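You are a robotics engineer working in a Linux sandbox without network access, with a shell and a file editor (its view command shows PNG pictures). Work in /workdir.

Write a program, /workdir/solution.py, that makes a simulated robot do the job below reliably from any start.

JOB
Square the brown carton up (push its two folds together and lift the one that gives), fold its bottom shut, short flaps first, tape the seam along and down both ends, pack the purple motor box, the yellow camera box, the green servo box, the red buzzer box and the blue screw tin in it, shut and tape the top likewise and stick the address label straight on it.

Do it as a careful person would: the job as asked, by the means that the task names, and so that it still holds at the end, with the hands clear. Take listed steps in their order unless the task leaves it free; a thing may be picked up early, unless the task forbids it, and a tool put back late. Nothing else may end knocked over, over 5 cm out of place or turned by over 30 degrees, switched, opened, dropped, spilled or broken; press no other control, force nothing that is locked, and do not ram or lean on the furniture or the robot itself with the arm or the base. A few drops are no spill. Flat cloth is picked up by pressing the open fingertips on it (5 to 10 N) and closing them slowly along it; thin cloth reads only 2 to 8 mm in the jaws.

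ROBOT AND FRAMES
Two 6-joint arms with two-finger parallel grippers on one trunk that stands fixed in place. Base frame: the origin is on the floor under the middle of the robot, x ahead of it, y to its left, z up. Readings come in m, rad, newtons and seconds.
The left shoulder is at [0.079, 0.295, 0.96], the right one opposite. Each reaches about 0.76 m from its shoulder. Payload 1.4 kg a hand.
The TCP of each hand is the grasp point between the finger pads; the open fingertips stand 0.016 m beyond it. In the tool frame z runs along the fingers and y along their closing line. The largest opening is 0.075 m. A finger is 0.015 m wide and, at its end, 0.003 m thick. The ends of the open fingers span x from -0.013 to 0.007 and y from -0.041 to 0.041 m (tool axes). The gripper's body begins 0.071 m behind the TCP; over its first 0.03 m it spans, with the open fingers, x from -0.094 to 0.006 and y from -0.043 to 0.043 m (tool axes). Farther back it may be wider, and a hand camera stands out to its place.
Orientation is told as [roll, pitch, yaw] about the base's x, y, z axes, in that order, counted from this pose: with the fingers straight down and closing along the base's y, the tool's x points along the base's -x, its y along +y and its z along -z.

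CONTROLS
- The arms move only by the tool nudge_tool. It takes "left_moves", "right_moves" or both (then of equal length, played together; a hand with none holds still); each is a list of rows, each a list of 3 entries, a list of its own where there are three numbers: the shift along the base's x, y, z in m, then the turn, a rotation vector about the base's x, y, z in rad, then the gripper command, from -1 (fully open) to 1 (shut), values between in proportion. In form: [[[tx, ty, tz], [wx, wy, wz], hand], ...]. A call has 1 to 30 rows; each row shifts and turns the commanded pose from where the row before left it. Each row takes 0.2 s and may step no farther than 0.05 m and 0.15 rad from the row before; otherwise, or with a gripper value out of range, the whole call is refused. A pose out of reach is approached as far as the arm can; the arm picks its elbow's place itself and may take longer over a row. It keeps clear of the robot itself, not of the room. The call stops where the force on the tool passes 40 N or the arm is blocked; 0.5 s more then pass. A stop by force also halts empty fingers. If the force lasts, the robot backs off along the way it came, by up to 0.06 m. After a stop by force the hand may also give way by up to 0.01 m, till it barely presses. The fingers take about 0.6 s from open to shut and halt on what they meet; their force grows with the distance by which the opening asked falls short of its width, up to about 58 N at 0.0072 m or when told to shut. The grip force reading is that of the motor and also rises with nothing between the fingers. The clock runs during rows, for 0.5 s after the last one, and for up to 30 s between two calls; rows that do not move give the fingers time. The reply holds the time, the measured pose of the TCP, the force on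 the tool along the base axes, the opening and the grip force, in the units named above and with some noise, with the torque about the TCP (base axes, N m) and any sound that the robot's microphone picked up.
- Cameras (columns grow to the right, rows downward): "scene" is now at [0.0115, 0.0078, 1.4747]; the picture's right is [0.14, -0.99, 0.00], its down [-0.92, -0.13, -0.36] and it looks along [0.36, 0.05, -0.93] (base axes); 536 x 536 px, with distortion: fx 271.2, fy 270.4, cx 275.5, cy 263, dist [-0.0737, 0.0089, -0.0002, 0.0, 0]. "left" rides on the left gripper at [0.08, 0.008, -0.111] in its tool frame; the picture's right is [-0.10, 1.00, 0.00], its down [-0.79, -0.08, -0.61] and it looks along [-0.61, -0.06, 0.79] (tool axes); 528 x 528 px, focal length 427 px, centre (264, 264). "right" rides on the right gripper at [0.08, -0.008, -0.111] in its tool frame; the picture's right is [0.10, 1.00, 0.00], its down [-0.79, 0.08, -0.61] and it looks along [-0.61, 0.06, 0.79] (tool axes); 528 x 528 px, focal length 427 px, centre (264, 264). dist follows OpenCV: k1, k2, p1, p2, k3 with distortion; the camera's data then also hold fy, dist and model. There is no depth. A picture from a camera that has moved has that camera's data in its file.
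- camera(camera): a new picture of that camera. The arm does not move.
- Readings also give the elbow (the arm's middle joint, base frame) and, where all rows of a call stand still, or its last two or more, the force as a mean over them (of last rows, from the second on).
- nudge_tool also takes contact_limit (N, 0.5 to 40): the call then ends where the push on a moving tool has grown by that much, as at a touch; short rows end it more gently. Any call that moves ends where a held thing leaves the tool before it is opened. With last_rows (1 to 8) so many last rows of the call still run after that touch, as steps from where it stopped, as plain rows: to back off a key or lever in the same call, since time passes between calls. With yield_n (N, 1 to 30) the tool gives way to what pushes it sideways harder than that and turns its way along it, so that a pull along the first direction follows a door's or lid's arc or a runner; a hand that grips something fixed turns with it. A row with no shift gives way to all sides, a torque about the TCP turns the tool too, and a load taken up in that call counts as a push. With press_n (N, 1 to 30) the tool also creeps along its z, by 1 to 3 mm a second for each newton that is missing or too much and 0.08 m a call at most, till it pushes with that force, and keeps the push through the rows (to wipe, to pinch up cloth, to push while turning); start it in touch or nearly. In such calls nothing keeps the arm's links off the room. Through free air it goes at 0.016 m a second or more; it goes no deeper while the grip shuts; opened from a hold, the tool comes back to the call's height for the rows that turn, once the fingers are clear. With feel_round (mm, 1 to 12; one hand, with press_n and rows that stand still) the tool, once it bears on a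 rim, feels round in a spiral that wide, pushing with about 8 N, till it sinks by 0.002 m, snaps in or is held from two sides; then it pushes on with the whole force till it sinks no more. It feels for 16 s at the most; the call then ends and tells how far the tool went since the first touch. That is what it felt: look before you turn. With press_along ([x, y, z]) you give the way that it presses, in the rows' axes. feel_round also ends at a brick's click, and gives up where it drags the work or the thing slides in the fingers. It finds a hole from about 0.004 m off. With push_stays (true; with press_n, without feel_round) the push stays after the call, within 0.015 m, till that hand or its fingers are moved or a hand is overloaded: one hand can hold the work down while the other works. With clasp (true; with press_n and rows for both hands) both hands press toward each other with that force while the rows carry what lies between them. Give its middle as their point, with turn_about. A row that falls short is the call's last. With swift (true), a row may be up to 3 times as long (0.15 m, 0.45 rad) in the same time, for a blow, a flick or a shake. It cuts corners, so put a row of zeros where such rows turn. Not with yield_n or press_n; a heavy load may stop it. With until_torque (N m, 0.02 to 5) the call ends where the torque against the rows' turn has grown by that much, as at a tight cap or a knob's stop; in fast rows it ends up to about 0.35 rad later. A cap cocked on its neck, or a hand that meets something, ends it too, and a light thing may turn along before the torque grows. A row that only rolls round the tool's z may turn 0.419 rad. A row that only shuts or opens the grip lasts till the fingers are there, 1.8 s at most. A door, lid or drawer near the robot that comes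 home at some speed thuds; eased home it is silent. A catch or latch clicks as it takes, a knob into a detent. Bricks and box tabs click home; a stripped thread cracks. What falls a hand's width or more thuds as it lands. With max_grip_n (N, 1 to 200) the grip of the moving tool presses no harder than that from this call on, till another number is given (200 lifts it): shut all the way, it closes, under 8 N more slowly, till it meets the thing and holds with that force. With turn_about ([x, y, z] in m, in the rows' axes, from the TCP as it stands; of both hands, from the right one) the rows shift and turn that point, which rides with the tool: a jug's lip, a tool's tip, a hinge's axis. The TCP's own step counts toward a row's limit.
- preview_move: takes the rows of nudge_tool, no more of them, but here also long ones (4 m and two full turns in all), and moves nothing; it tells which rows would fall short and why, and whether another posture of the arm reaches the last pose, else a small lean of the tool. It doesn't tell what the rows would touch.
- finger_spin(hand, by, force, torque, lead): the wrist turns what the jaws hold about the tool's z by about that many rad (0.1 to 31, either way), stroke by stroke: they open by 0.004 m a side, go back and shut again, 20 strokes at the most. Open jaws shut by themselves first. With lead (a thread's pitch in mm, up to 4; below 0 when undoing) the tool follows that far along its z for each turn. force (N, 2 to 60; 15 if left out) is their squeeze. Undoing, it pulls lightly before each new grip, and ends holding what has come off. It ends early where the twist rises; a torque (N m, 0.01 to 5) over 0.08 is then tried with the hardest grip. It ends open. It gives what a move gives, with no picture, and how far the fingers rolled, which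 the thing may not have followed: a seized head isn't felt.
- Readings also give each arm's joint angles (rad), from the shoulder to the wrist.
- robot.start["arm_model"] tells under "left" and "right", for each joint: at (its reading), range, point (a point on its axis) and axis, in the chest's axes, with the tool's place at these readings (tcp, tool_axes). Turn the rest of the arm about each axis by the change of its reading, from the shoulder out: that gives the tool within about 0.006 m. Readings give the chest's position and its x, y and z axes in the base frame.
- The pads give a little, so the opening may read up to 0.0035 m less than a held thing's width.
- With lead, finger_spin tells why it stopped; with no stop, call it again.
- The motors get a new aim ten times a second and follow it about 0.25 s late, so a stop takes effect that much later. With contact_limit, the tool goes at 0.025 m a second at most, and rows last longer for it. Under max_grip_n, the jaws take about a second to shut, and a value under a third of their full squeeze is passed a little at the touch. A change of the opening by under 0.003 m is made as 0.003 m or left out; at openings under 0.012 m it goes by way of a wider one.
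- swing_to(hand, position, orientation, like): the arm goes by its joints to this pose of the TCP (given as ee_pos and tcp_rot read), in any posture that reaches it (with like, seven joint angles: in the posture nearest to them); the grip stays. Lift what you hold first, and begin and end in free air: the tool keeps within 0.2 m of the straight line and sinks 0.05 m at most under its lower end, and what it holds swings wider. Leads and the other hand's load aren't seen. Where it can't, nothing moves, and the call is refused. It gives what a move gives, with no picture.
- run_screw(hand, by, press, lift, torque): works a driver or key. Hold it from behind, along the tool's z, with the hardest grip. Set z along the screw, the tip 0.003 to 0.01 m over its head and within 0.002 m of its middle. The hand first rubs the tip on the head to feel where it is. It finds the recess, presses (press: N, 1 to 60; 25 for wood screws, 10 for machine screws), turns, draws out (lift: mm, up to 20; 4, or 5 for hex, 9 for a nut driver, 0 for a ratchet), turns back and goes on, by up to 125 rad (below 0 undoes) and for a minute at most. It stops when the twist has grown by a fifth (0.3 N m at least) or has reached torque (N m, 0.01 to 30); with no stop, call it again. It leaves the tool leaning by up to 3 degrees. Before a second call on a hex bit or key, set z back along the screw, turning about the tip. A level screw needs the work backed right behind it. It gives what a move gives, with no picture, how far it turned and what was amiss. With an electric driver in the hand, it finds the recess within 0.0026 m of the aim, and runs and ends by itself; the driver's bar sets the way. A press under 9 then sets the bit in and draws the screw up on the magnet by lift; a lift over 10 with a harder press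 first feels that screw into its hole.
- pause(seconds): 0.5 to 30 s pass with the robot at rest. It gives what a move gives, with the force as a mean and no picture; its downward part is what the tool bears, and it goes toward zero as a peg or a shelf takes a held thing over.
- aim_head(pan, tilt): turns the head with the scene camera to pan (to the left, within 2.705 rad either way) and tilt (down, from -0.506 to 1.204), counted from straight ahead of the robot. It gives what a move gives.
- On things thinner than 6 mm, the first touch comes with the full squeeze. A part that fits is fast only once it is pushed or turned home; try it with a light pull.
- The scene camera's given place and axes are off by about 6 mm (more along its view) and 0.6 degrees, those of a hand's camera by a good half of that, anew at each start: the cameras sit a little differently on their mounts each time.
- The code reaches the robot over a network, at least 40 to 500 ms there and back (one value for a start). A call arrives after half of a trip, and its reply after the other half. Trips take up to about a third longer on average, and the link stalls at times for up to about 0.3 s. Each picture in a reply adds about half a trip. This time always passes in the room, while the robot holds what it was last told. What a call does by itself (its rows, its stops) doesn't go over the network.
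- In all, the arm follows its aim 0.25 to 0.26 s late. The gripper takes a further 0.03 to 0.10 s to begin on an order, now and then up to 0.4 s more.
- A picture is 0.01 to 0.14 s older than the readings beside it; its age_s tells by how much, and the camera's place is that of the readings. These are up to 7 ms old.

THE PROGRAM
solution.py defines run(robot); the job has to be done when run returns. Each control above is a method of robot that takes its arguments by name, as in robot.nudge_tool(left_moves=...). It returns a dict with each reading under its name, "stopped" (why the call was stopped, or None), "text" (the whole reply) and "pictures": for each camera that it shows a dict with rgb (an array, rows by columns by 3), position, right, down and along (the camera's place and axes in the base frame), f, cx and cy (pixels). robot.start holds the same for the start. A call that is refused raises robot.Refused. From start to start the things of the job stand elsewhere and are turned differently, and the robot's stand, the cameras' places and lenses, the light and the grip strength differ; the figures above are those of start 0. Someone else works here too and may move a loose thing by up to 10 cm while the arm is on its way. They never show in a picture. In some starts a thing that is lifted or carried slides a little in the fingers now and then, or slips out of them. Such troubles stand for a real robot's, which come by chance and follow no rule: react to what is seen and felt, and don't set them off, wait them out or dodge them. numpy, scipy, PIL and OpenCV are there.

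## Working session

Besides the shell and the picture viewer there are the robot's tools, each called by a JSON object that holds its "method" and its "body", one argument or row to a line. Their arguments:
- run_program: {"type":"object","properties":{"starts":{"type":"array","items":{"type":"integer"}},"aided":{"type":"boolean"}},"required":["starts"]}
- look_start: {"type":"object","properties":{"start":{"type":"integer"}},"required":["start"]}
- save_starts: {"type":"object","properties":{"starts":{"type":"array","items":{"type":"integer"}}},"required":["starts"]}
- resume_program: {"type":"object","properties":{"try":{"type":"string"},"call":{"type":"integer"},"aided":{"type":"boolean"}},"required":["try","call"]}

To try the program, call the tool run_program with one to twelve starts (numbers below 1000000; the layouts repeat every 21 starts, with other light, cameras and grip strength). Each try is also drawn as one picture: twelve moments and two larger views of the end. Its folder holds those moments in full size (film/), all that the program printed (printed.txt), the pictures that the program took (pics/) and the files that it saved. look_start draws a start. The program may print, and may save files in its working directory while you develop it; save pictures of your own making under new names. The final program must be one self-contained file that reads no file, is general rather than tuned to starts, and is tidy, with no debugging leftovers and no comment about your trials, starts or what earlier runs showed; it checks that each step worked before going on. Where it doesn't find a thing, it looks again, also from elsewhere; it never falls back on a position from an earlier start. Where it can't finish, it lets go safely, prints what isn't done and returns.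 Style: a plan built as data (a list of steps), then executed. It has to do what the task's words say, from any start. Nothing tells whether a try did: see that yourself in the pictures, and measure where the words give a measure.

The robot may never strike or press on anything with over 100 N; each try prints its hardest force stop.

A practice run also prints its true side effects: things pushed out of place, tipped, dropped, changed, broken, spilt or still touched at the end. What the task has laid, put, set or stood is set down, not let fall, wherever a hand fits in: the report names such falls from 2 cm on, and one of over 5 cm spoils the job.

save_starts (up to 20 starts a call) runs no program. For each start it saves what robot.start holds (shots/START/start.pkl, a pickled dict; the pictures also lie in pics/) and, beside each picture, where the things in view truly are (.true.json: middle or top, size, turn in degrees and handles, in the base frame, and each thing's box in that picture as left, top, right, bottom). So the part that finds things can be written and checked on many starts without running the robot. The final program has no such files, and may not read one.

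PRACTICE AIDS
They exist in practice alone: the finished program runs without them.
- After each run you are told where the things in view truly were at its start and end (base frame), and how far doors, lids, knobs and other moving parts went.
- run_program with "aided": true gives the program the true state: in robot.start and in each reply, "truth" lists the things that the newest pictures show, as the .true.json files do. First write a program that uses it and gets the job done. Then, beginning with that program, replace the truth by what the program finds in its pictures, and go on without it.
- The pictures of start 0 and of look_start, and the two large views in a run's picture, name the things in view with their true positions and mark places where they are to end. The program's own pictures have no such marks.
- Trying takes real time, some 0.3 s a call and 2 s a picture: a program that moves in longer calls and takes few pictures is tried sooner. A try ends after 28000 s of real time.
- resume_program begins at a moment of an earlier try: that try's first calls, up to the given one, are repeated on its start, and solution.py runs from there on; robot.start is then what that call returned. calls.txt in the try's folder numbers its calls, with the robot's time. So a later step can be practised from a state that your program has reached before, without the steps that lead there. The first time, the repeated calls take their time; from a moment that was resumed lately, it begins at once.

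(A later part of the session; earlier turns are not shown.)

```bash
cd /workdir && cat src/a_*.py src/b_*.py src/c_*.py
```

```text
"""Square up, tape, pack, shut and label a carton with two arms.

The program first calibrates arms and cameras against the things on the table, then works through PLAN (at the end
of the file). Things are found by fitting their outlines in the pictures, hand poses are picked by a search over
reach and clearance, and every step is checked before the next one begins.

Lengths are in m, angles of things in degrees, joint angles in rad. A pose is (position, rotation matrix); a
waypoint may carry the opening of the jaws as a third entry.
"""
import contextlib
import copy
import functools
import itertools
from collections import namedtuple

import cv2
import numpy as np
from scipy.spatial.transform import Rotation

X, Y, Z = np.eye(3)
TABLE = 0.74
SIDE = {'left': 1, 'right': -1}
OTHER = {'left': 'right', 'right': 'left'}

Box = namedtuple('Box', 'centre axes half')


class Trouble(Exception):
    """A step did not work out."""


def require(condition, message):
    if not condition:
        raise Trouble(message)


# ---------------------------------------------------------------------------------------------------------------------
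# Geometry (all functions take stacks of vectors and matrices as well)
# ---------------------------------------------------------------------------------------------------------------------

def vec(*parts):
    return np.array(parts, float)


def norm(v):
    return np.linalg.norm(v, axis=-1)


def unit(v):
    v = np.asarray(v, float)
    return v / norm(v)[..., None]


def level(v, z=0.0):
    """The same place at another height."""
    return v * vec(1, 1, 0) + Z * z


def sin(degrees):
    return np.sin(np.radians(degrees))


def cos(degrees):
    return np.cos(np.radians(degrees))


def tan(degrees):
    return np.tan(np.radians(degrees))


def wrap(degrees, period=360):
    return (degrees + period / 2) % period - period / 2


def times(amounts, direction):
    return np.asarray(amounts, float)[..., None] * direction


def heading(degrees):
    return times(cos(degrees), X) + times(sin(degrees), Y)


def bearing(v):
    return np.degrees(np.arctan2(v[..., 1], v[..., 0]))


def spin(rotvec):
    rotvec = np.asarray(rotvec, float)
    return Rotation.from_rotvec(rotvec.reshape(-1, 3)).as_matrix().reshape(rotvec.shape + (3,))


def unspin(R):
    return Rotation.from_matrix(R).as_rotvec()


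def about(axis, degrees):
    return spin(times(np.radians(degrees), axis))


def axial(index, radians):
    """Rotation about the x, y or z axis."""
    i, j = (index + 1) % 3, (index + 2) % 3
    R = np.zeros(np.shape(radians) + (3, 3))
    R[..., index, index] = 1
    R[..., i, i] = R[..., j, j] = np.cos(radians)
    R[..., j, i] = np.sin(radians)
    R[..., i, j] = -R[..., j, i]
    return R


def yawed(degrees):
    return axial(2, np.radians(degrees))


def apply(R, v):
    return (R @ np.asarray(v, float)[..., None])[..., 0]


def tool(z, x):
    """Tool axes with the fingers along z and the camera side towards x."""
    z, x = np.broadcast_arrays(unit(z), x)
    x = unit(x - times((x * z).sum(-1), z))
    return np.stack([x, np.cross(z, x), z], -1)


def leaning(direction, degrees):
    """Downwards, tipped towards a level direction."""
    return times(tan(degrees), direction) - Z


def at(point, R, spot):
    """The pose that brings a spot of the tool to a point."""
    return point - apply(R, spot), R


def shifted(pose, shift):
    return (pose[0] + shift,) + tuple(pose[1:])


def grid(*ranges):
    """All combinations of the ranges, as one array for each."""
    return np.array(list(itertools.product(*ranges)), float).T


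def options(*ranges):
    """The same as columns, to be broadcast against the waypoints of a move."""
    return grid(*ranges)[..., None]


def joined(*ball_sets):
    """Several sets of balls (centres, radii) as one."""
    return (np.concatenate([centres.reshape(-1, 3) for centres, _ in ball_sets]),
            np.concatenate([np.broadcast_to(radii, centres.shape[:-1]).ravel() for centres, radii in ball_sets]))


def ball_gap(centres, radii, other_centres, other_radii):
    """Least distance between two sets of balls."""
    squares = ((centres ** 2).sum(-1)[..., None] + (other_centres ** 2).sum(-1)[..., None, :]
               - 2 * centres @ np.swapaxes(other_centres, -1, -2))
    return (np.sqrt(np.maximum(squares, 0)) - radii[:, None] - other_radii).min((-1, -2))


def box_gaps(centres, radii, boxes):
    """Least distance of a set of balls (..., balls, 3) from each box."""
    gaps = []
    for centre, axes, half in boxes:
        d = np.abs((centres - centre) @ axes) - half
        gaps.append((norm(np.maximum(d, 0)) + np.minimum(d.max(-1), 0) - radii).min(-1))
    return np.stack(gaps, -1)


# ---------------------------------------------------------------------------------------------------------------------
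# The arms: kinematics with their errors, a ball model for clearances, and routes
# ---------------------------------------------------------------------------------------------------------------------

DOWN = np.diag([-1.0, 1.0, -1.0])
FLANGE = np.array([[0, 0, 1.0], [0, 1, 0], [-1, 0, 0]])
JOINT_LOW = vec(-2.583, -1.536, 0.035, -1.536, 0.035, -2.059)
JOINT_HIGH = vec(3.019, 2.059, 3.054, 1.536, 3.107, 2.059)
JOINT_LEVER = vec(0.45, 0.4, 0.35, 0.25, 0.2, 0.12)
JOINT_GIVE = 1 / vec(400, 700, 340, 11, 11.5, 12)       # rad per N m that a joint trails its command
JOINT_SAG = vec(0, 0.75, 0.6, 7, 6, 0) / 1000           # rad per N m that the readings do not show
JOINT_PLAY = vec(0, 0, 0, 2.2, 2.2, 0) / 1000
UPPER_ARM, FOREARM, FOREARM_BEND = 0.264, np.hypot(0.245, 0.06), np.arctan2(0.06, 0.245)
LINK_WEIGHTS = 9.81 * vec(1.2, 0.9, 0.4, 0.4, 0.7)
OPEN = 0.075
TIP = vec(-0.003, 0, 0.016)                             # the middle of the fingers' end
CORNER = vec(0.006, 0, 0.016)                           # its corner on the camera's side


def hand_balls(opening):
    """Rows of (x, y, z, radius) in the tool frame."""
    balls = []
    profile = ((0.012, -0.009, 0.003), (0, -0.018, 0.005), (-0.015, -0.032, 0.007), (-0.03, -0.046, 0.008),
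               (-0.045, -0.062, 0.009), (-0.062, -0.083, 0.011))
    for side, (z, back, r) in itertools.product((-1, 1), profile):
        for x in np.linspace(back, 0.006 - r, 2 + int(-back / 0.025)):
            balls.append((x, side * (opening / 2 + 0.9 * r), z, r + 0.001))
    balls += [(x, y, -0.086, 0.016) for x in (-0.079, -0.044, -0.009) for y in (-0.028, 0, 0.028)]
    balls += [(-0.044, 0, z, 0.031) for z in (-0.12, -0.15, -0.18)]
    balls += [(x, 0, -0.128, 0.007) for x in (0, 0.02, 0.04, 0.06)]
    balls += [(x, y, z, 0.017) for x, z in ((0.08, -0.128), (0.096, -0.116)) for y in (-0.01, 0.01)]
    return np.array(balls)


class Arm:
    """One arm. Its errors are: shift and turn of its foot, joint offsets, extra sag, and its camera's mount."""

    USUAL_ERRORS = np.r_[4, 1, -2, 0, -8, np.zeros(19)] / 1000
    ERROR_SPREAD = vec(10, 3, 3, 4, 8, 4, 10, 10, 10, 35, 25, 40, 0.01, 0.5, 1, 2, 3, 0.01, 2, 2, 5, 5, 5, 5) / 1000

    def __init__(self, name):
        self.name, self.side = name, SIDE[name]
        self.home = vec(0.06, 0.3 * self.side, 0.96)
        self.payload = (0.0, np.zeros(3))               # weight in N and its place in the tool frame
        self.set_errors(np.zeros(24))

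    def set_errors(self, errors):
        self.errors = errors
        self.foot, self.stand = self.home + errors[:3], spin(errors[3:6])
        self.offsets, self.sag, self.mount = errors[6:12], JOINT_SAG + errors[12:18], errors[18:]

    def joints(self, p, R):
        """Joint angles for a pose; NaN where it is out of reach."""
        p, R = (p - self.foot) @ self.stand, self.stand.T @ R
        wrist = p - 0.1663 * R[..., 2] - 0.044 * R[..., 0]
        azimuth = np.arctan2(wrist[..., 1], wrist[..., 0])
        M = axial(2, -azimuth) @ R @ FLANGE.T
        pitch, roll = np.arctan2(-M[..., 2, 0], M[..., 0, 0]), np.arctan2(-M[..., 1, 2], M[..., 1, 1])
        yaw = np.arcsin(np.clip(M[..., 1, 0], -1, 1))
        r = norm(wrist[..., :2]) - 0.02 - 0.074 * np.cos(pitch)
        z = wrist[..., 2] + 0.074 * np.sin(pitch)
        c = (r * r + z * z - UPPER_ARM ** 2 - FOREARM ** 2) / (2 * UPPER_ARM * FOREARM)
        bend = np.arccos(np.where(np.abs(c) <= 1, c, np.nan))
        lift = np.arctan2(r, z) - np.arctan2(FOREARM * np.sin(bend), UPPER_ARM + FOREARM * np.cos(bend))
        elbow = bend + FOREARM_BEND
        return np.stack([-self.side * azimuth, lift, elbow, pitch - lift - elbow + np.pi / 2,
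                         np.pi / 2 + self.side * yaw, -self.side * roll], -1)

    def chain(self, q):
        """A point on each joint axis, the axes, and the tool's pose."""
        s = self.side
        R1 = self.stand @ axial(2, -s * q[..., 0])
        R2 = R1 @ axial(1, q[..., 1])
        R3 = R2 @ axial(1, q[..., 2] - np.pi / 2)
        R4 = R3 @ axial(1, q[..., 3])
        R6 = R4 @ axial(2, s * (q[..., 4] - np.pi / 2)) @ axial(0, -s * q[..., 5])
        shoulder = self.foot + 0.02 * R1[..., 0]
        elbow = shoulder + UPPER_ARM * R2[..., 2]
        wrist = elbow + R3 @ vec(0.245, 0, 0.06)
        knuckle = wrist + 0.074 * R4[..., 0]
        points = np.stack([0 * shoulder + self.foot, shoulder, elbow, wrist, knuckle, knuckle], -2)
        axes = np.stack([-s * R1[..., 2], R1[..., 1], R1[..., 1], R1[..., 1], s * R4[..., 2], -s * R6[..., 0]], -2)
        return points, axes, knuckle + R6 @ vec(0.1663, 0, -0.044), R6 @ FLANGE

    def pose(self, q):
        return self.chain(q)[2:]

    @staticmethod
    def margin(q):
        """How far (rad) a posture is from the nearest joint limit or from the stretched elbow."""
        room = np.minimum(np.minimum(q - JOINT_LOW, JOINT_HIGH - q).min(-1), q[..., 2] - FOREARM_BEND - 0.2)
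        return np.nan_to_num(room, nan=-9.0)

    def reach(self, pose):
        return self.margin(self.joints(*pose[:2]))

    def torques(self, q, spot, force):
        """Joint torques from a force on a spot of the tool."""
        points, axes, p, R = self.chain(q)
        return (np.cross(p + R @ spot - points, force) * axes).sum(-1)

    def slack(self, q):
        """True joint angles minus their readings."""
        points, axes, p, R = self.chain(q)
        places = np.array([points[1:3].mean(0), points[2:4].mean(0), points[3], points[4],
                           p + R @ vec(-0.044, 0, -0.12), p + R @ self.payload[1]])
        weights = times(np.r_[LINK_WEIGHTS, self.payload[0]], -Z)
        moments = np.cross(places - points[:, None], weights)
        load = (np.einsum('jlk,jk->jl', moments, axes) * np.triu(np.ones((6, 6)), -1)).sum(1)
        return self.offsets + self.sag * load + JOINT_PLAY * np.tanh(load / 0.05)

    def carried(self, pose, q, change):
        """Where a pose that rides with the tool goes when the joints change."""
        (p0, R0), (p1, R1) = self.pose(q), self.pose(q + change)
        D = R1 @ R0.T
        return p1 + D @ (pose[0] - p0), D @ pose[1]

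    def true_pose(self, reading, q, noise=0.0):
        placed = self.foot + self.stand @ (reading[0] - self.home), self.stand @ reading[1]
        return self.carried(placed, q, self.slack(q) + noise)

    def reading_for(self, pose, q):
        p, R = self.carried(pose, q, -self.slack(q))
        return self.home + (p - self.foot) @ self.stand, self.stand.T @ R

    def pressing(self, pose, force, spot=TIP):
        """The command under which the tool rests at a pose while the world pushes a spot of it with a force."""
        q = self.joints(*pose[:2])
        require(np.isfinite(q).all(), 'a pose is out of reach')
        return self.pose(q - JOINT_GIVE * self.torques(q, spot, force)) + tuple(pose[2:])

    def balls(self, q, hand):
        """Centres and radii of balls that cover the arm and the given balls of the hand."""
        points, axes, p, R = self.chain(q)
        shoulder, elbow, wrist, knuckle = (points[..., i, :] for i in range(1, 5))
        crook = elbow + 0.052 * (wrist - elbow) + 0.212 * np.cross(wrist - elbow, axes[..., 2, :])
        arm = [shoulder + (elbow - shoulder) * u for u in (0.4, 0.7, 1)]
        arm += [crook + (wrist - crook) * u for u in np.linspace(0, 1, 5)]
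        arm += [knuckle, knuckle + 0.055 * self.side * axes[..., 4, :]]
        centres = np.concatenate([np.stack(arm, -2), p[..., None, :] + hand[:, :3] @ np.swapaxes(R, -1, -2)], -2)
        return centres, np.r_[[0.042] * 3, [0.036] * 7, hand[:, 3]]

    def hide_in(self, picture, q, opening):
        """Marks the part of a picture that the arm covers."""
        hand = hand_balls(opening)
        centres, radii = self.balls(q, hand)
        x, y, z = np.pad(hand[:, :3], ((10, 0), (0, 0)), constant_values=np.nan).T
        parts = [(z > -0.07) & (y > 0), (z > -0.07) & (y < 0), (z < -0.05) & (z > -0.1)]
        if picture.name != self.name:
            parts += [slice(0, 3), slice(2, 4), slice(3, 8), slice(7, 10), (z < -0.07) & (x < 0),
                      (z < -0.1) & (x >= 0), np.r_[8, 9, np.flatnonzero(z < -0.14)]]
        for part in parts:
            picture.hide(centres[part], radii[part] + (0.003 if picture.name == self.name else 0.007))

    def gaps(self, q, hand, boxes, other=None):
        """Clearance from each box and, last, from the balls of the other arm."""
        centres, radii = self.balls(q, hand)
        gaps = box_gaps(centres, radii, boxes)
        if other is None:
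            return gaps
        return np.concatenate([gaps, ball_gap(centres, radii, *other)[..., None] - 0.015], -1)

    def route(self, start, goal, hand, boxes, other):
        """Postures that lead from start to goal past all obstacles (two random trees, then short cuts)."""
        need = np.minimum(0.03, self.gaps(np.array([start, goal]), hand, boxes, other).min(0) - 0.004)
        rng = np.random.default_rng(0)

        def free(a, b):
            between = np.linspace(a, b, 2 + int(norm((a - b) * JOINT_LEVER) / 0.012))
            return (self.gaps(between, hand, boxes, other) >= need).all()

        def grow(tree, target, stride):
            branch = tree[np.argmin(norm((np.array([b[-1] for b in tree]) - target) * JOINT_LEVER))]
            way = target - branch[-1]
            end = branch[-1] + way * min(1, stride / max(norm(way * JOINT_LEVER), 1e-9))
            if free(branch[-1], end):
                tree.append(branch + [end])
                return True
            return False

        low = np.maximum(JOINT_LOW + 0.08, np.minimum(start, goal) - 0.7)
        high = np.minimum(JOINT_HIGH - 0.04, np.maximum(start, goal) + 0.7)
        low[2] = max(low[2], FOREARM_BEND + 0.25)
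        if free(start, goal):
            return [start, goal]
        trees = [[start]], [[goal]]
        for i in range(4000):
            one, two = trees[i % 2], trees[1 - i % 2]
            if grow(one, rng.uniform(low, high), rng.choice([0.02, 0.05, 0.12])) and grow(two, one[-1][-1], 9):
                break
        else:
            raise Trouble(f'the {self.name} arm has no free way')
        path = trees[0][-1] + trees[1][-1][-2::-1]
        for _ in range(80):
            i, j = sorted(rng.integers(0, len(path) - 1, 2))
            a, b = (path[k] + (path[k + 1] - path[k]) * rng.random() for k in (i, j))
            if i < j and free(a, b):
                path = path[:i + 1] + [a, b] + path[j + 1:]
        i = 0
        while i < len(path) - 2:
            if free(path[i], path[i + 2]):
                del path[i + 1]
            else:
                i += 1
        return path

    def poses_along(self, path, step):
        """Tool poses along a path of postures, close enough to follow it."""
        poses = []
        for a, b in zip(path, path[1:]):
            for count in itertools.count(2):
                p, R = self.pose(np.linspace(a, b, count))
                turns = unspin(R[1:] @ np.swapaxes(R[:-1], 1, 2))
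                if norm(np.diff(p, axis=0)).max() <= step and norm(turns).max() <= 0.11:
                    break
            poses += list(zip(p[1:], R[1:]))
        return poses


# ---------------------------------------------------------------------------------------------------------------------
# The robot: moves and pictures in the calibrated frame
# ---------------------------------------------------------------------------------------------------------------------

class Rig:
    """Sends moves to the robot and keeps track of what each hand was last told."""

    def __init__(self, robot):
        self.robot, self.reply, self.sounds = robot, dict(robot.start), []
        self.arms = {hand: Arm(hand) for hand in SIDE}
        self.head_mount = np.zeros(6)
        self.width = {hand: self.opening(hand) for hand in SIDE}
        self.aim, self.order, self.eye, self.fresh = {}, {}, {}, {}
        for hand in SIDE:
            self.take_over(hand)
            (p, R), camera = self.read_pose(hand), Picture(hand, robot.start['pictures'][hand], None)
            self.eye[hand] = (camera.p - p) @ R, R.T @ camera.R

    def call(self, control, **arguments):
        reply = getattr(self.robot, control)(**arguments)
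        self.reply.update(reply)
        if control != 'camera':
            self.fresh.clear()
        self.sounds += [str(value) for key, value in reply.items() if 'heard' in key]
        return reply

    def opening(self, hand):
        return self.reply[hand + '_opening']

    def read_joints(self, hand):
        return np.delete(self.reply[hand + '_joint angles'], 2)

    def read_pose(self, hand):
        turn = Rotation.from_euler('xyz', self.reply[hand + '_tcp_rot']).as_matrix()
        return np.array(self.reply[hand + '_ee_pos']), turn @ DOWN

    def joints(self, hand):
        return self.read_joints(hand) + self.arms[hand].slack(self.read_joints(hand))

    def pose(self, hand):
        return self.arms[hand].true_pose(self.read_pose(hand), self.read_joints(hand))

    def place_of(self, hand, spot=TIP):
        p, R = self.pose(hand)
        return p + R @ spot

    def take_over(self, hand):
        """After a stop the command is where the hand stands."""
        self.aim[hand], self.order[hand] = self.pose(hand), self.read_pose(hand)

    def renew_aim(self, hand):
        """After a change to the arm's model the same order means another aim."""
        self.aim[hand] = self.arms[hand].true_pose(self.order[hand], self.read_joints(hand))

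    def picture(self, name):
        """A camera's picture; it is taken anew once the robot has moved."""
        if name not in self.fresh:
            self.fresh[name] = self.call('camera', camera=name)['pictures'][name]
        picture = self.placed(Picture(name, self.fresh[name], None if name == 'scene' else self.read_joints(name)))
        for hand, arm in self.arms.items():
            arm.hide_in(picture, self.joints(hand), self.opening(hand))
        return picture

    def placed(self, picture, noise=0.0):
        """Gives a picture the true place of its camera."""
        (p, R), mount = picture.reading, self.head_mount
        if picture.name != 'scene':
            arm = self.arms[picture.name]
            (p, R), mount = arm.true_pose((p, R), picture.joints, noise), arm.mount
        picture.p, picture.R = p + R @ mount[:3], R @ spin(mount[3:])
        return picture

    def track(self, ways, step, turn):
        """Cuts the hands' lists of waypoints into equally many short steps."""
        now = {hand: self.aim[hand] + (self.width[hand],) for hand in ways}
        track = {hand: [] for hand in ways}
        for i in range(max(map(len, ways.values()))):
            legs = {}
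            for hand, way in ways.items():
                goal, (p, R, width) = way[min(i, len(way) - 1)], now[hand]
                require(np.isfinite(goal[0]).all(), 'a pose is out of reach')
                legs[hand] = goal[0] - p, unspin(goal[1] @ R.T), goal[2] if len(goal) > 2 else width
            count = int(max(max(norm(d) / step, norm(w) / turn) for d, w, _ in legs.values()) - 1e-6) + 1
            for hand, (d, w, width) in legs.items():
                for _ in range(count):
                    now[hand] = now[hand][0] + d / count, spin(w / count) @ now[hand][1], width
                    track[hand].append(now[hand])
        return track

    def move(self, ways, step=0.035, turn=0.12, hold=0, **options):
        """Moves one or both hands along straight lines through waypoints. Returns why it stopped short, if it did."""
        track = self.track({hand: way if isinstance(way, list) else [way] for hand, way in ways.items()}, step, turn)
        rows, orders = {hand: [] for hand in ways}, {hand: [] for hand in ways}
        for hand, arm in ((hand, self.arms[hand]) for hand in ways):
            track[hand] += track[hand][-1:] * hold
            last, order = self.aim[hand], self.order[hand]
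            for goal in track[hand]:
                new = order
                if norm(goal[0] - last[0]) + np.abs(goal[1] - last[1]).max() > 1e-7:
                    q = arm.joints(*goal[:2])
                    new = arm.reading_for(goal, q if np.isfinite(q).all() else self.joints(hand))
                rows[hand].append([(new[0] - order[0]).tolist(), unspin(new[1] @ order[1].T).round(9).tolist(),
                                   float(np.clip(1 - 2 * goal[2] / OPEN, -1, 1))])
                orders[hand].append(new)
                last, order = goal, new
        count = len(next(iter(rows.values())))
        for first in range(0, count, 30):
            end = min(first + 30, count)
            reply = self.call('nudge_tool', **{hand + '_moves': rows[hand][first:end] for hand in ways}, **options)
            short = any('out of reach' in key for key in reply)
            for hand in ways:
                self.aim[hand], self.width[hand] = track[hand][end - 1][:2], track[hand][end - 1][2]
                self.order[hand] = orders[hand][end - 1]
                if reply['stopped'] or short:
                    self.take_over(hand)
            if reply['stopped'] or short:
                return reply['stopped'] or 'cut short, out of reach'
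        return None

    def go(self, ways, **options):
        stopped = self.move(ways, **options)
        require(not stopped, f'a move was {stopped}')

    def nudge(self, hand, shift, **options):
        return self.move({hand: shifted(self.aim[hand], shift)}, **options)

    def jaws(self, hand, width, **options):
        self.move({hand: self.aim[hand] + (width,)}, hold=3, **options)
        return self.opening(hand)


class Servo:
    """Moves hands in short calls and learns from each by how much the soft joints leave them behind."""

    def __init__(self, rig, limit=0.025):
        self.rig, self.limit = rig, limit
        self.lead = {hand: np.zeros(3) for hand in SIDE}
        self.miss = {hand: np.zeros(3) for hand in SIDE}

    def go(self, goals, step=0.008, **options):
        stopped = self.rig.move({hand: shifted(goal, self.lead[hand]) for hand, goal in goals.items()}, step, **options)
        require(not stopped or 'left the tool' in stopped, f'a move was {stopped}')
        for hand, goal in goals.items():
            self.miss[hand] = self.rig.pose(hand)[0] - goal[0]
            self.lead[hand] = np.clip(self.lead[hand] - 0.8 * self.miss[hand] * (not stopped), -self.limit, self.limit)

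    def follow(self, hand, way, step=0.015):
        for pose in way:
            self.go({hand: pose}, step)

    def press(self, ways, forces, spot=TIP, step=0.01, **options):
        """Moves along waypoints while the world pushes a spot of each hand with a force, which sets the depth."""
        self.rig.go({hand: [self.rig.arms[hand].pressing(shifted(pose, self.lead[hand]), forces[hand], spot)
                            for pose in way] for hand, way in ways.items()}, step=step, **options)
        for hand, way in ways.items():
            miss, normal = self.rig.pose(hand)[0] - way[-1][0], unit(forces[hand])
            self.miss[hand] = miss - normal * (miss @ normal)
            self.lead[hand] = np.clip(self.lead[hand] - 0.6 * self.miss[hand], -self.limit, self.limit)

    def worst(self):
        return max(norm(miss) for miss in self.miss.values())
```

```bash
cd /workdir && cat src/d_*.py src/e_*.py
```

```text
# ---------------------------------------------------------------------------------------------------------------------
# Pictures, and fitting the outlines of solids to them
# ---------------------------------------------------------------------------------------------------------------------

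# Middle and half width of the hue (degrees), least and most saturation, least and most brightness.
COLOURS = {
    'purple': (278, 28, 0.25, 1.1, 0.06, 9),
    'yellow': (52, 11, 0.52, 1.1, 0.15, 9),
    'green': (135, 28, 0.36, 1.1, 0.08, 9),
    'red': (1, 12, 0.48, 1.1, 0.12, 9),
    'blue': (217, 22, 0.40, 1.1, 0.08, 9),
    'card': (31, 11, 0.30, 0.72, 0.18, 9),
    'tape': (31, 11, 0.60, 1.1, 0.12, 9),
    'white': (0, 360, -1, 0.25, 0.72, 9),
    'dark': (0, 360, -1, 0.33, -1, 0.40),
    'table': (120, 45, 0.11, 0.42, 0.15, 9),
}

Solid = namedtuple('Solid', 'colour corners')           # a prism; corners are two rings, (2, sides, 3)
Fit = namedtuple('Fit', 'values match seen')            # match: 0 to 1; seen: the share of the outline in view


def ramp(value, edge, width):
    return np.clip((value - edge) / width + 0.5, 0, 1)


class Picture:
    def __init__(self, name, data, joints):
        self.name, self.joints, self.rgb = name, joints, data['rgb']
        axes = Rotation.from_matrix(np.array([data['right'], data['down'], data['along']], float).T).as_matrix()
        self.reading = self.p, self.R = np.array(data['position'], float), axes
        self.focus, self.middle = vec(data['f'], data.get('fy', data['f'])), vec(data['cx'], data['cy'])
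        self.bulge = np.array(data.get('dist', [0, 0]), float)[:2]
        self.image = cv2.GaussianBlur(self.rgb.astype(np.float32), (0, 0), 0.6)
        self.image /= np.percentile(self.image.max(2), 97)
        self.hsv = cv2.cvtColor(self.image, cv2.COLOR_RGB2HSV)
        self.clear = np.ones(self.rgb.shape[:2], np.float32)
        self.maps = {}

    def project(self, points):
        seen = (points - self.p) @ self.R
        x = np.clip(seen[..., :2] / np.maximum(seen[..., 2:], 0.01), -2, 2)
        r2 = (x * x).sum(-1, keepdims=True)
        return x * (1 + self.bulge[0] * r2 + self.bulge[1] * r2 * r2) * self.focus + self.middle

    def rays(self, pixels):
        x = bent = (pixels - self.middle) / self.focus
        for _ in range(8):
            r2 = (x * x).sum(-1, keepdims=True)
            x = bent / (1 + self.bulge[0] * r2 + self.bulge[1] * r2 * r2)
        return x @ self.R[:, :2].T + self.R[:, 2]

    def on_level(self, pixels, z):
        rays = self.rays(pixels)
        return self.p + rays * (z - self.p[2]) / np.minimum(rays[..., 2:], -0.01)

    def likeness(self, colour):
        """How well each pixel matches a colour, 0 to 1."""
        if colour not in self.maps:
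            hue, width, pale, vivid, dim, bright = COLOURS[colour]
            h, s, v = np.moveaxis(self.hsv, 2, 0)
            self.maps[colour] = (ramp(-np.abs(wrap(h - hue)), -width, 6) * ramp(s, pale, 0.08) * ramp(-s, -vivid, 0.08)
                                 * ramp(v, dim, 0.08) * ramp(-v, -bright, 0.1)).astype(np.float32)
        return self.maps[colour]

    def hide(self, centres, radii):
        """Marks what lies behind the hull of some balls as unseen."""
        front = (centres - self.p) @ self.R[:, 2] > radii + 0.012
        if front.any():
            rim = heading(np.arange(0, 360, 30)) @ self.R.T
            pixels = self.project(centres[front, None] + radii[front, None, None] * rim).reshape(-1, 2)
            cv2.fillConvexPoly(self.clear, cv2.convexHull(pixels.round().astype(np.int32)), 0)


def sample(image, pixels):
    pixels = np.atleast_2d(pixels).astype(np.float32)
    shape = pixels.shape[:-1]
    pixels = pixels.reshape(len(pixels), -1, 2)
    return cv2.remap(image, pixels[..., 0], pixels[..., 1], cv2.INTER_LINEAR).reshape(shape + image.shape[2:])


def block(colour, box):
    signs = np.array([[(x, y, z) for x, y in ((-1, -1), (1, -1), (1, 1), (-1, 1))] for z in (-1, 1)])
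    return Solid(colour, box.centre + (signs * box.half) @ box.axes.T)


def drum(colour, centre, axes, radius, height):
    ring = heading(np.arange(0, 360, 12)) * radius * 1.003
    return Solid(colour, centre + np.array([ring - Z * height / 2, ring + Z * height / 2]) @ axes.T)


def faces(corners):
    """Outward normals and a point of each face: the sides, then the two ends."""
    low, high = corners
    normals = np.cross(np.roll(low, -1, 0) - low, high - low)
    up = np.cross(low[1] - low[0], low[2] - low[1])
    normals, points = unit(np.vstack([normals, -up, up])), np.vstack([low, low[0], high[0]])
    return normals * np.sign(((points - corners.mean((0, 1))) * normals).sum(1))[:, None], points


def entry(corners, eye, rays):
    """Where along each ray it enters a solid; infinite where it misses."""
    normals, points = faces(corners)
    slope = rays @ normals.T + 1e-12
    t = ((points - eye) * normals).sum(1) / slope
    enter, leave = np.where(slope < 0, t, 0).max(1), np.where(slope > 0, t, np.inf).min(1)
    return np.where(enter < leave, enter, np.inf)


class Outline:
    """Points along the edges that bound the coloured solids in one picture. Solids of no colour only hide others."""

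    def __init__(self, solids, picture):
        rows, first = [], 0
        for index, (colour, corners) in enumerate(solids):
            k, (normals, points) = corners.shape[1], faces(corners)
            front, pixels = ((picture.p - points) * normals).sum(1) > 0, picture.project(corners.reshape(-1, 3))
            for i in range(k if colour else 0):
                j = (i + 1) % k
                for a, b, face in ((i, j, k), (k + i, k + j, k + 1), (j, k + j, j)):
                    if front[i] != front[face]:
                        count = norm(pixels[a] - pixels[b]) / (3 if picture.name == 'scene' else 7)
                        count = min(int(count + 0.4 + 0.3 * (i % 3)), 80)
                        rows += [(index, first + a, first + b, (n + 0.5) / count) for n in range(count)]
            first += 2 * k
        rows = np.array(rows).reshape(-1, 4)
        owner, self.a, self.b = rows[:, :3].T.astype(int)
        self.u = rows[:, 3:]
        points = self.points(solids)
        pixels = picture.project(points)
        normals = unit(picture.project(self.points(solids, 0.01)) - pixels + 1e-9)[:, ::-1] * (1, -1)
        middles = picture.project(np.array([solid.corners.mean((0, 1)) for solid in solids]))
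        normals *= np.sign(((pixels - middles[owner]) * normals).sum(1))[:, None]
        rays, beside = points - picture.p, picture.rays(pixels + 2 * normals)
        colours = np.array([solid.colour or '' for solid in solids])[owner]
        bare, shown, outer = (np.ones(len(rows), bool) for _ in range(3))
        for index, (colour, corners) in enumerate(solids):
            free = (owner == index) | (entry(corners, picture.p, rays) > 1 - 0.001 / norm(rays))
            bare, shown = bare & (free | (not colour)), shown & free
            outer &= (colours != colour) | np.isinf(entry(corners, picture.p, beside))
        if len(rows):
            shown &= (rays @ picture.R[:, 2] > 0.04) & (sample(picture.clear, pixels - 3 * normals) > 0.9)
            shown &= sample(picture.clear, pixels + 3 * normals) > 0.9
        self.seen = shown.sum() / max(bare.sum(), 1)
        self.a, self.b, self.u = self.a[shown], self.b[shown], self.u[shown]
        self.pixels, self.normals, self.colours, self.outer = pixels[shown], normals[shown], colours[shown], outer[shown]

    def points(self, solids, ahead=0.0):
        corners = np.concatenate([solid.corners.reshape(-1, 3) for solid in solids])
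        return corners[self.a] + (corners[self.b] - corners[self.a]) * (self.u + ahead)

    def offsets(self, solids, picture):
        """How far (px) each point has moved outwards since the outline was drawn."""
        return ((picture.project(self.points(solids)) - self.pixels) * self.normals).sum(1)

    def evidence(self, picture, reach):
        """For each point and each half pixel across the outline: the contrast, and how much it looks like its edge."""
        across = np.arange(-2 * reach - 4, 2 * reach + 5) / 2
        pixels = self.pixels[:, None] + across[:, None] * self.normals[:, None]
        if not len(pixels):
            return np.zeros((2, 0, len(across) - 8))
        along = self.normals[:, None, ::-1] * (1, -1) * (0.7 if picture.name == 'scene' else 1.5)
        shade = sum(sample(picture.image, pixels + k * along) for k in (-1, 0, 1)) / 3
        contrast = norm(shade[:, 6:-2] - shade[:, 2:-6])
        like = np.zeros(pixels.shape[:2])
        for colour in set(self.colours):
            like[self.colours == colour] = sample(picture.likeness(colour), pixels[self.colours == colour])
        inside, outside = like[:, :-8], like[:, 8:]
        crest = np.minimum(contrast / (cv2.dilate(contrast, np.ones((1, 7))) + 1e-6), 1) ** 4
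        fitting = np.where(self.outer[:, None], inside * (1 - 0.6 * outside), 0.6 * np.minimum(inside + outside, 1))
        return np.array([contrast, contrast ** 2 / (contrast ** 2 + 0.07 ** 2) * crest * fitting])


def agreement(solids, picture):
    """How much of the edges and the area of the coloured solids shows in a picture, less what does not."""
    area, colour = np.zeros_like(picture.clear), solids[0].colour
    for solid in solids:
        pixels = picture.project(solid.corners.reshape(-1, 3)).round().astype(np.int32)
        cv2.fillConvexPoly(area, cv2.convexHull(pixels), int(solid.colour == colour))
    edges = Outline(solids, picture).evidence(picture, 1)[1].max(1)
    return (edges - 0.3).sum() + (area * picture.clear * (picture.likeness(colour) - 0.5)).sum() / 20


def linearise(stage, values, spread):
    """The outlines at some values, and how their points move (px) with each value, in units of its spread."""
    solids, pictures = stage(values)
    outlines = [Outline(solids, picture) for picture in pictures]
    columns = []
    for change in np.diag(spread * 0.01):
        solids, pictures = stage(values + change)
        columns.append(np.concatenate([o.offsets(solids, p) for o, p in zip(outlines, pictures)]) / 0.01)
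    return outlines, stage(values)[1], np.array(columns).T


def best_shift(slopes, scores, prior, width):
    """Searches the change of the values that lays the most points on edges, by a shrinking cloud of guesses."""
    rng, size, reach = np.random.default_rng(1), slopes.shape[1], scores.shape[1] // 2
    mean, cloud = np.zeros(size), np.eye(size) * width ** 2
    for _ in range(14):
        blur = np.clip(0.7 * np.sqrt(np.median(((slopes @ cloud) * slopes).sum(1))), 1, 16)
        soft = np.tanh(cv2.GaussianBlur(scores, (int(3 * blur) * 2 + 1, 1), blur) * blur ** 0.7)
        guesses = rng.multivariate_normal(mean, cloud, 150 * size)
        where = np.clip((2 * guesses @ slopes.T).round().astype(int) + reach, 0, 2 * reach)
        merit = 0.6 * soft[np.arange(len(slopes)), where].sum(1) - ((guesses - prior) ** 2).sum(1) / 2
        elite = guesses[np.argsort(-merit)[:12 * size]]
        mean, cloud = elite.mean(0), 0.75 * np.atleast_2d(np.cov(elite.T)) + 0.25 * cloud
    return mean


def fit(stage, expected, spread, searches=(1, 0.4), polishes=(2, 1.2), start=None):
    """Finds the values for which stage(values), a pair of solids and pictures, shows the best matching outlines."""
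    expected, spread = np.array(expected, float), np.array(spread, float)
    values = expected if start is None else start
    for width in searches:
        outlines, pictures, slopes = linearise(stage, values, spread)
        if len(slopes) < 8:
            return Fit(values, 0.0, 0.0)
        reach = int(np.clip(2.5 * width * np.percentile(norm(slopes), 90), 4, 70))
        scores = np.vstack([o.evidence(p, reach)[1] for o, p in zip(outlines, pictures)])
        some = slice(None, None, 1 + len(slopes) // 900)
        values = values + spread * best_shift(slopes[some], scores[some], (expected - values) / spread, width)
    for scale in polishes:
        outlines, pictures, slopes = linearise(stage, values, spread)
        if len(slopes) < 8:
            return Fit(values, 0.0, 0.0)
        reach = int(2 * scale + 1)
        contrast, scores = np.concatenate([o.evidence(p, reach) for o, p in zip(outlines, pictures)], 1)
        across, rows = np.arange(-2 * reach, 2 * reach + 1) / 2, np.arange(len(slopes))
        peak = (scores / (1 + (across / (2 * scale)) ** 2))[:, 1:-1].argmax(1) + 1
        left, top, right = (contrast[rows, peak + k] for k in (-1, 0, 1))
        found = across[peak] + np.clip((right - left) / np.maximum(2 * top - left - right, 1e-6), -2, 2) / 4
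        outer, change = np.concatenate([o.outer for o in outlines]), np.zeros(len(values))
        for _ in range(6):
            near = scores[rows, peak] / (1 + ((found - slopes @ change) / (0.6 * scale)) ** 2)
            weighted = slopes.T * near * np.where(outer, 1.0, 0.5)
            change = np.linalg.solve(weighted @ slopes + np.eye(len(values)),
                                     weighted @ found + (expected - values) / spread)
        values = values + spread * change
    return Fit(values, near[outer].sum() / max(outer.sum(), 8), max(o.seen for o in outlines))


# ---------------------------------------------------------------------------------------------------------------------
# The things on the table
# ---------------------------------------------------------------------------------------------------------------------

TIN, RED, YELLOW = 'blue screw tin', 'red buzzer box', 'yellow camera box'
GREEN, PURPLE = 'green servo box', 'purple motor box'
SIZES = {TIN: vec(0.043, 0.043, 0.032), RED: vec(0.052, 0.028, 0.026), YELLOW: vec(0.042, 0.042, 0.036),
         GREEN: vec(0.050, 0.030, 0.034), PURPLE: vec(0.045, 0.045, 0.048)}
LABEL = vec(0.114, 0.076, 0.0004)

# The tape gun in its own frame: x to the nose, y to its back, z along the roller.
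ROLLER, ROLL = vec(0.143, -0.052, 0), vec(0.036, 0.0085, 0)
GUN_BALLS = np.array([(x, -0.017, 0, 0.019) for x in (-0.14, -0.11, -0.08, -0.05)]
                     + [(*(ROLL + 0.03 * heading(a)), 0.034) for a in range(0, 360, 60)]
                     + [(x, y, z, 0.014) for x, y in ((0.144, -0.053), (0.134, -0.035), (0.11, -0.04))
                        for z in (-0.016, 0.016)])

# The carton in its own frame: x along the seams, z along the walls' height.
LENGTH, WIDTH, FLAP, CARD = 0.22, 0.15, 0.076, 0.003
HALF = vec(0.1135, 0.078, 0.0475)                       # outside, with the flaps shut
LONG_HINGE, SHORT_HINGE = 0.045, 0.042


class Thing:
    """Something that stands at a place (x, y, yaw), with its middle at some height over the table. It shows from
    above as a patch of its colour and area around its mark; turns are the yaws worth trying on such a patch."""

    height, mark, turns = 0.0, np.zeros(3), (0, 90)
    doubt = vec(0.008, 0.008, 8)

    def __init__(self, place=(0, 0, 0)):
        self.place = np.array(place, float)

    def changed(self, **changes):
        other = copy.deepcopy(self)
        other.__dict__.update(changes)
        return other

    def pose(self):
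        return vec(*self.place[:2], TABLE + self.height), yawed(self.place[2])

    def part(self, centre, half):
        p, R = self.pose()
        return Box(p + R @ centre, R, np.array(half))

    def yaws(self, long_side):
        return long_side + np.array(self.turns)

    def solids(self):
        return [block(self.colour, box) for box in self.boxes()]

    def balls(self, radius=0.012):
        """Centres and radii of balls spread over the thing."""
        centres = [box.centre + grid(*(np.linspace(-h, h, 1 + int(h / 0.012)) * (h >= 0.012) for h in box.half)).T
                   @ box.axes.T for box in self.boxes()]
        return np.concatenate(centres), np.full(sum(map(len, centres)), radius)

    def surroundings(self, radius):
        """Balls over the ground under and around the thing."""
        centres, radii = self.balls(radius)
        return level(centres, TABLE + 0.02), radii

    def credit(self, picture):
        """How well details other than the outline agree with a picture, up to about 1."""
        return 1.0


class Bench(Thing):
    colour, area, height, mark, doubt = 'table', 0.45, -0.04, Z * 0.04, vec(0.015, 0.015, 1)
    half = vec(0.313, 0.45, 0.04)

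    def yaws(self, long_side):
        return [0]

    def boxes(self):
        return [self.part(np.zeros(3), self.half)]

    def solids(self):
        return [block(self.colour, self.part(Z * 0.039, self.half - Z * 0.039))]

    def neighbour(self):
        """The space of the things on the next bench."""
        return self.part(vec(0.2, -self.half[1] - 0.3, 0.03), (0.3, 0.24, 0.06))

    def room(self, points):
        """How far points are inside the top's edges."""
        p, R = self.pose()
        return (self.half - np.abs((points - p) @ R))[..., :2].min(-1)


class Board(Thing):
    """The sheet of instructions that leans at the back; its place is the middle of its lower edge."""

    colour, area, mark, doubt = 'white', 0.09, vec(0.07, 0, 0.13), vec(0.02, 0.02, 5)
    width, length, lean = 0.42, 0.302, 28.6

    def yaws(self, long_side):
        return [-8, 8]

    def boxes(self):
        p, R = self.pose()
        R = R @ about(Y, self.lean)
        return [Box(p + R @ vec(0.002, 0, self.length / 2), R, vec(0.002, self.width / 2, self.length / 2)),
                self.part(vec(0.12, 0, 0.06), vec(0.06, self.width / 2, 0.06))]

    def solids(self):
        return [block('white', self.boxes()[0])]


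class Item(Thing):
    turns = (0, 45, 90)

    def __init__(self, name):
        super().__init__()
        self.size, self.round, self.colour = SIZES[name], name == TIN, name.split()[0]
        self.height, self.mark, self.area = self.size[2] / 2, Z * self.size[2] / 4, 1.3 * self.size[0] * self.size[1]

    def boxes(self):
        return [self.part(np.zeros(3), self.size / 2)]

    def solids(self):
        return [drum(self.colour, *self.pose(), self.size[0] / 2, self.size[2])] if self.round else super().solids()


class Feeder(Thing):
    """The label feeder. Its place is that of the label, with x towards the label's free end."""

    colour, area, height, loaded = 'white', LABEL[0] * LABEL[1], 0.0752, True

    def yaws(self, long_side):
        return [180 + wrap(long_side, 180)]

    def boxes(self):
        body = self.part(vec(-0.026, 0, -0.038), vec(0.061, 0.062, 0.0375))
        return [body] + [self.part(np.zeros(3), LABEL / 2)] * self.loaded

    def solids(self):
        return [block(colour, box) for colour, box in zip((None, 'white'), self.boxes())]


class Label(Thing):
    """The label on the shut carton."""

    colour, height = 'white', 2 * HALF[2] + 0.001

    def boxes(self):
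        return [self.part(np.zeros(3), LABEL / 2)]


class Gun(Thing):
    colour, area, height, mark, turns = 'tape', 0.008, 0.029, ROLL + Z * 0.01, range(0, 360, 24)

    def boxes(self):
        return [self.part(ROLL, (0.05, 0.05, 0.029)), self.part(vec(-0.08, -0.018, -0.007), (0.074, 0.012, 0.022)),
                self.part(vec(0.12, -0.04, 0), (0.036, 0.024, 0.029))]

    def solids(self):
        return gun_solids(*self.pose())


def gun_solids(p, R):
    return [drum('tape', p + R @ (ROLL + Z * 0.001), R, 0.054, 0.0485),
            drum('red', p + R @ (ROLL + Z * 0.0253), R, 0.037, 0.002),
            block('red', Box(p + R @ vec(-0.0884, -0.018, 0.0005), R, vec(0.0645, 0.0095, 0.015))),
            drum('dark', p + R @ ROLLER, R, 0.0115, 0.0525)]


class Carton(Thing):
    """The carton. While it lies on a long wall, its place is that wall's middle. skew is the angle at the fold that
    gives (90 when square). flaps holds the angles (0 straight on, 90 shut) of the flaps at -z and at +z, each in the
    order of the walls at -y, +x, +y and -x. When it stands, +z is the upper end."""

    colour, doubt = 'card', vec(0.008, 0.008, 3)

    def __init__(self):
        super().__init__()
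        self.lying, self.skew, self.flaps = True, 2.0, np.zeros((2, 4))

    @property
    def height(self):
        return 0.004 if self.lying else 0.048 if self.flaps[0, 0] > 80 else LONG_HINGE + FLAP

    @property
    def mark(self):
        return vec(-cos(self.skew), 0, sin(self.skew)) * WIDTH / 2 * self.lying

    @property
    def area(self):
        return 0.09 if self.lying else 0.06

    @property
    def turns(self):
        return range(0, 360, 180 if self.skew < 10 else 20)

    def pose(self):
        p, R = super().pose()
        return (p + R @ self.mark, R @ about(X, 90)) if self.lying else (p, R)

    def credit(self, picture):
        """The flat carton shows which way round it lies by the dark slots between its upper flaps."""
        if self.skew > 10:
            return 1.0
        p, R = Thing.pose(self)
        x, y = np.meshgrid(np.linspace(-0.009, 0.009, 13), np.outer((-1, 1), np.linspace(0.055, 0.11, 8)))
        shade = sample(picture.image, picture.project(p + np.stack([x + LENGTH / 2 - WIDTH, y, 0 * x + 0.006], -1) @ R.T))
        return 0.7 + np.median(1 - shade[..., 0].min(1) / shade[..., 0].max(1))

    def side(self, direction):
        """Index, upper hinge and outward normal of the wall that faces most nearly in a direction."""
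        walls = self.boxes()[::3]
        i = int(np.argmax([wall.axes[:, 2] @ direction for wall in walls]))
        return i, walls[i].centre + Z * walls[i].half[0], walls[i].axes[:, 2]

    def tape_shares(self, picture):
        """How much of the upper seam, and of its run down the near wall, is more vivid than the card beside it."""
        middle, along = self.pose()[0], self.side(-X)[2]
        seam = middle + HALF[2] * Z + times(np.linspace(-0.1, 0.1, 11), along)
        leg = middle + HALF[0] * along + times(np.linspace(0.016, 0.04, 4), Z)
        lanes = times(vec(0, 0.05, -0.05), np.cross(Z, along))
        vivid = [sample(picture.hsv, picture.project(points[:, None] + lanes))[..., 1] for points in (seam, leg)]
        return [np.mean(lane[:, 0] - lane[:, 1:].max(1) > 0.1) for lane in vivid]

    def with_flap(self, side, angle):
        other = self.changed()
        other.flaps[1, side] = angle
        return other

    def boxes(self):
        """Each wall, followed by its two flaps."""
        (p, R), across = self.pose(), heading(180 - self.skew) * WIDTH
        folds = [(X * LENGTH * a + across * b) / 2 for a, b in ((-1, -1), (1, -1), (1, 1), (-1, 1), (-1, -1))]
        plates = []
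        for i, (a, b) in enumerate(zip(folds, folds[1:])):
            along, hinge = unit(b - a), SHORT_HINGE if i % 2 else LONG_HINGE
            out, half = vec(along[1], -along[0], 0), norm(b - a) / 2
            middle = (a + b) / 2 + out * (CARD / 2 + 0.0005 * (i % 2))
            plates.append(Box(p + R @ middle, R @ np.array([Z, along, out]).T, vec(hinge, half, CARD / 2)))
            for end, angle in zip((-Z, Z), self.flaps[:, i]):
                up = end * cos(angle) - out * sin(angle)
                plates.append(Box(p + R @ (middle + end * hinge + up * FLAP / 2),
                                  R @ np.array([up, along, end * sin(angle) + out * cos(angle)]).T,
                                  vec(FLAP / 2, half - 0.0035, CARD / 2)))
        return plates
```

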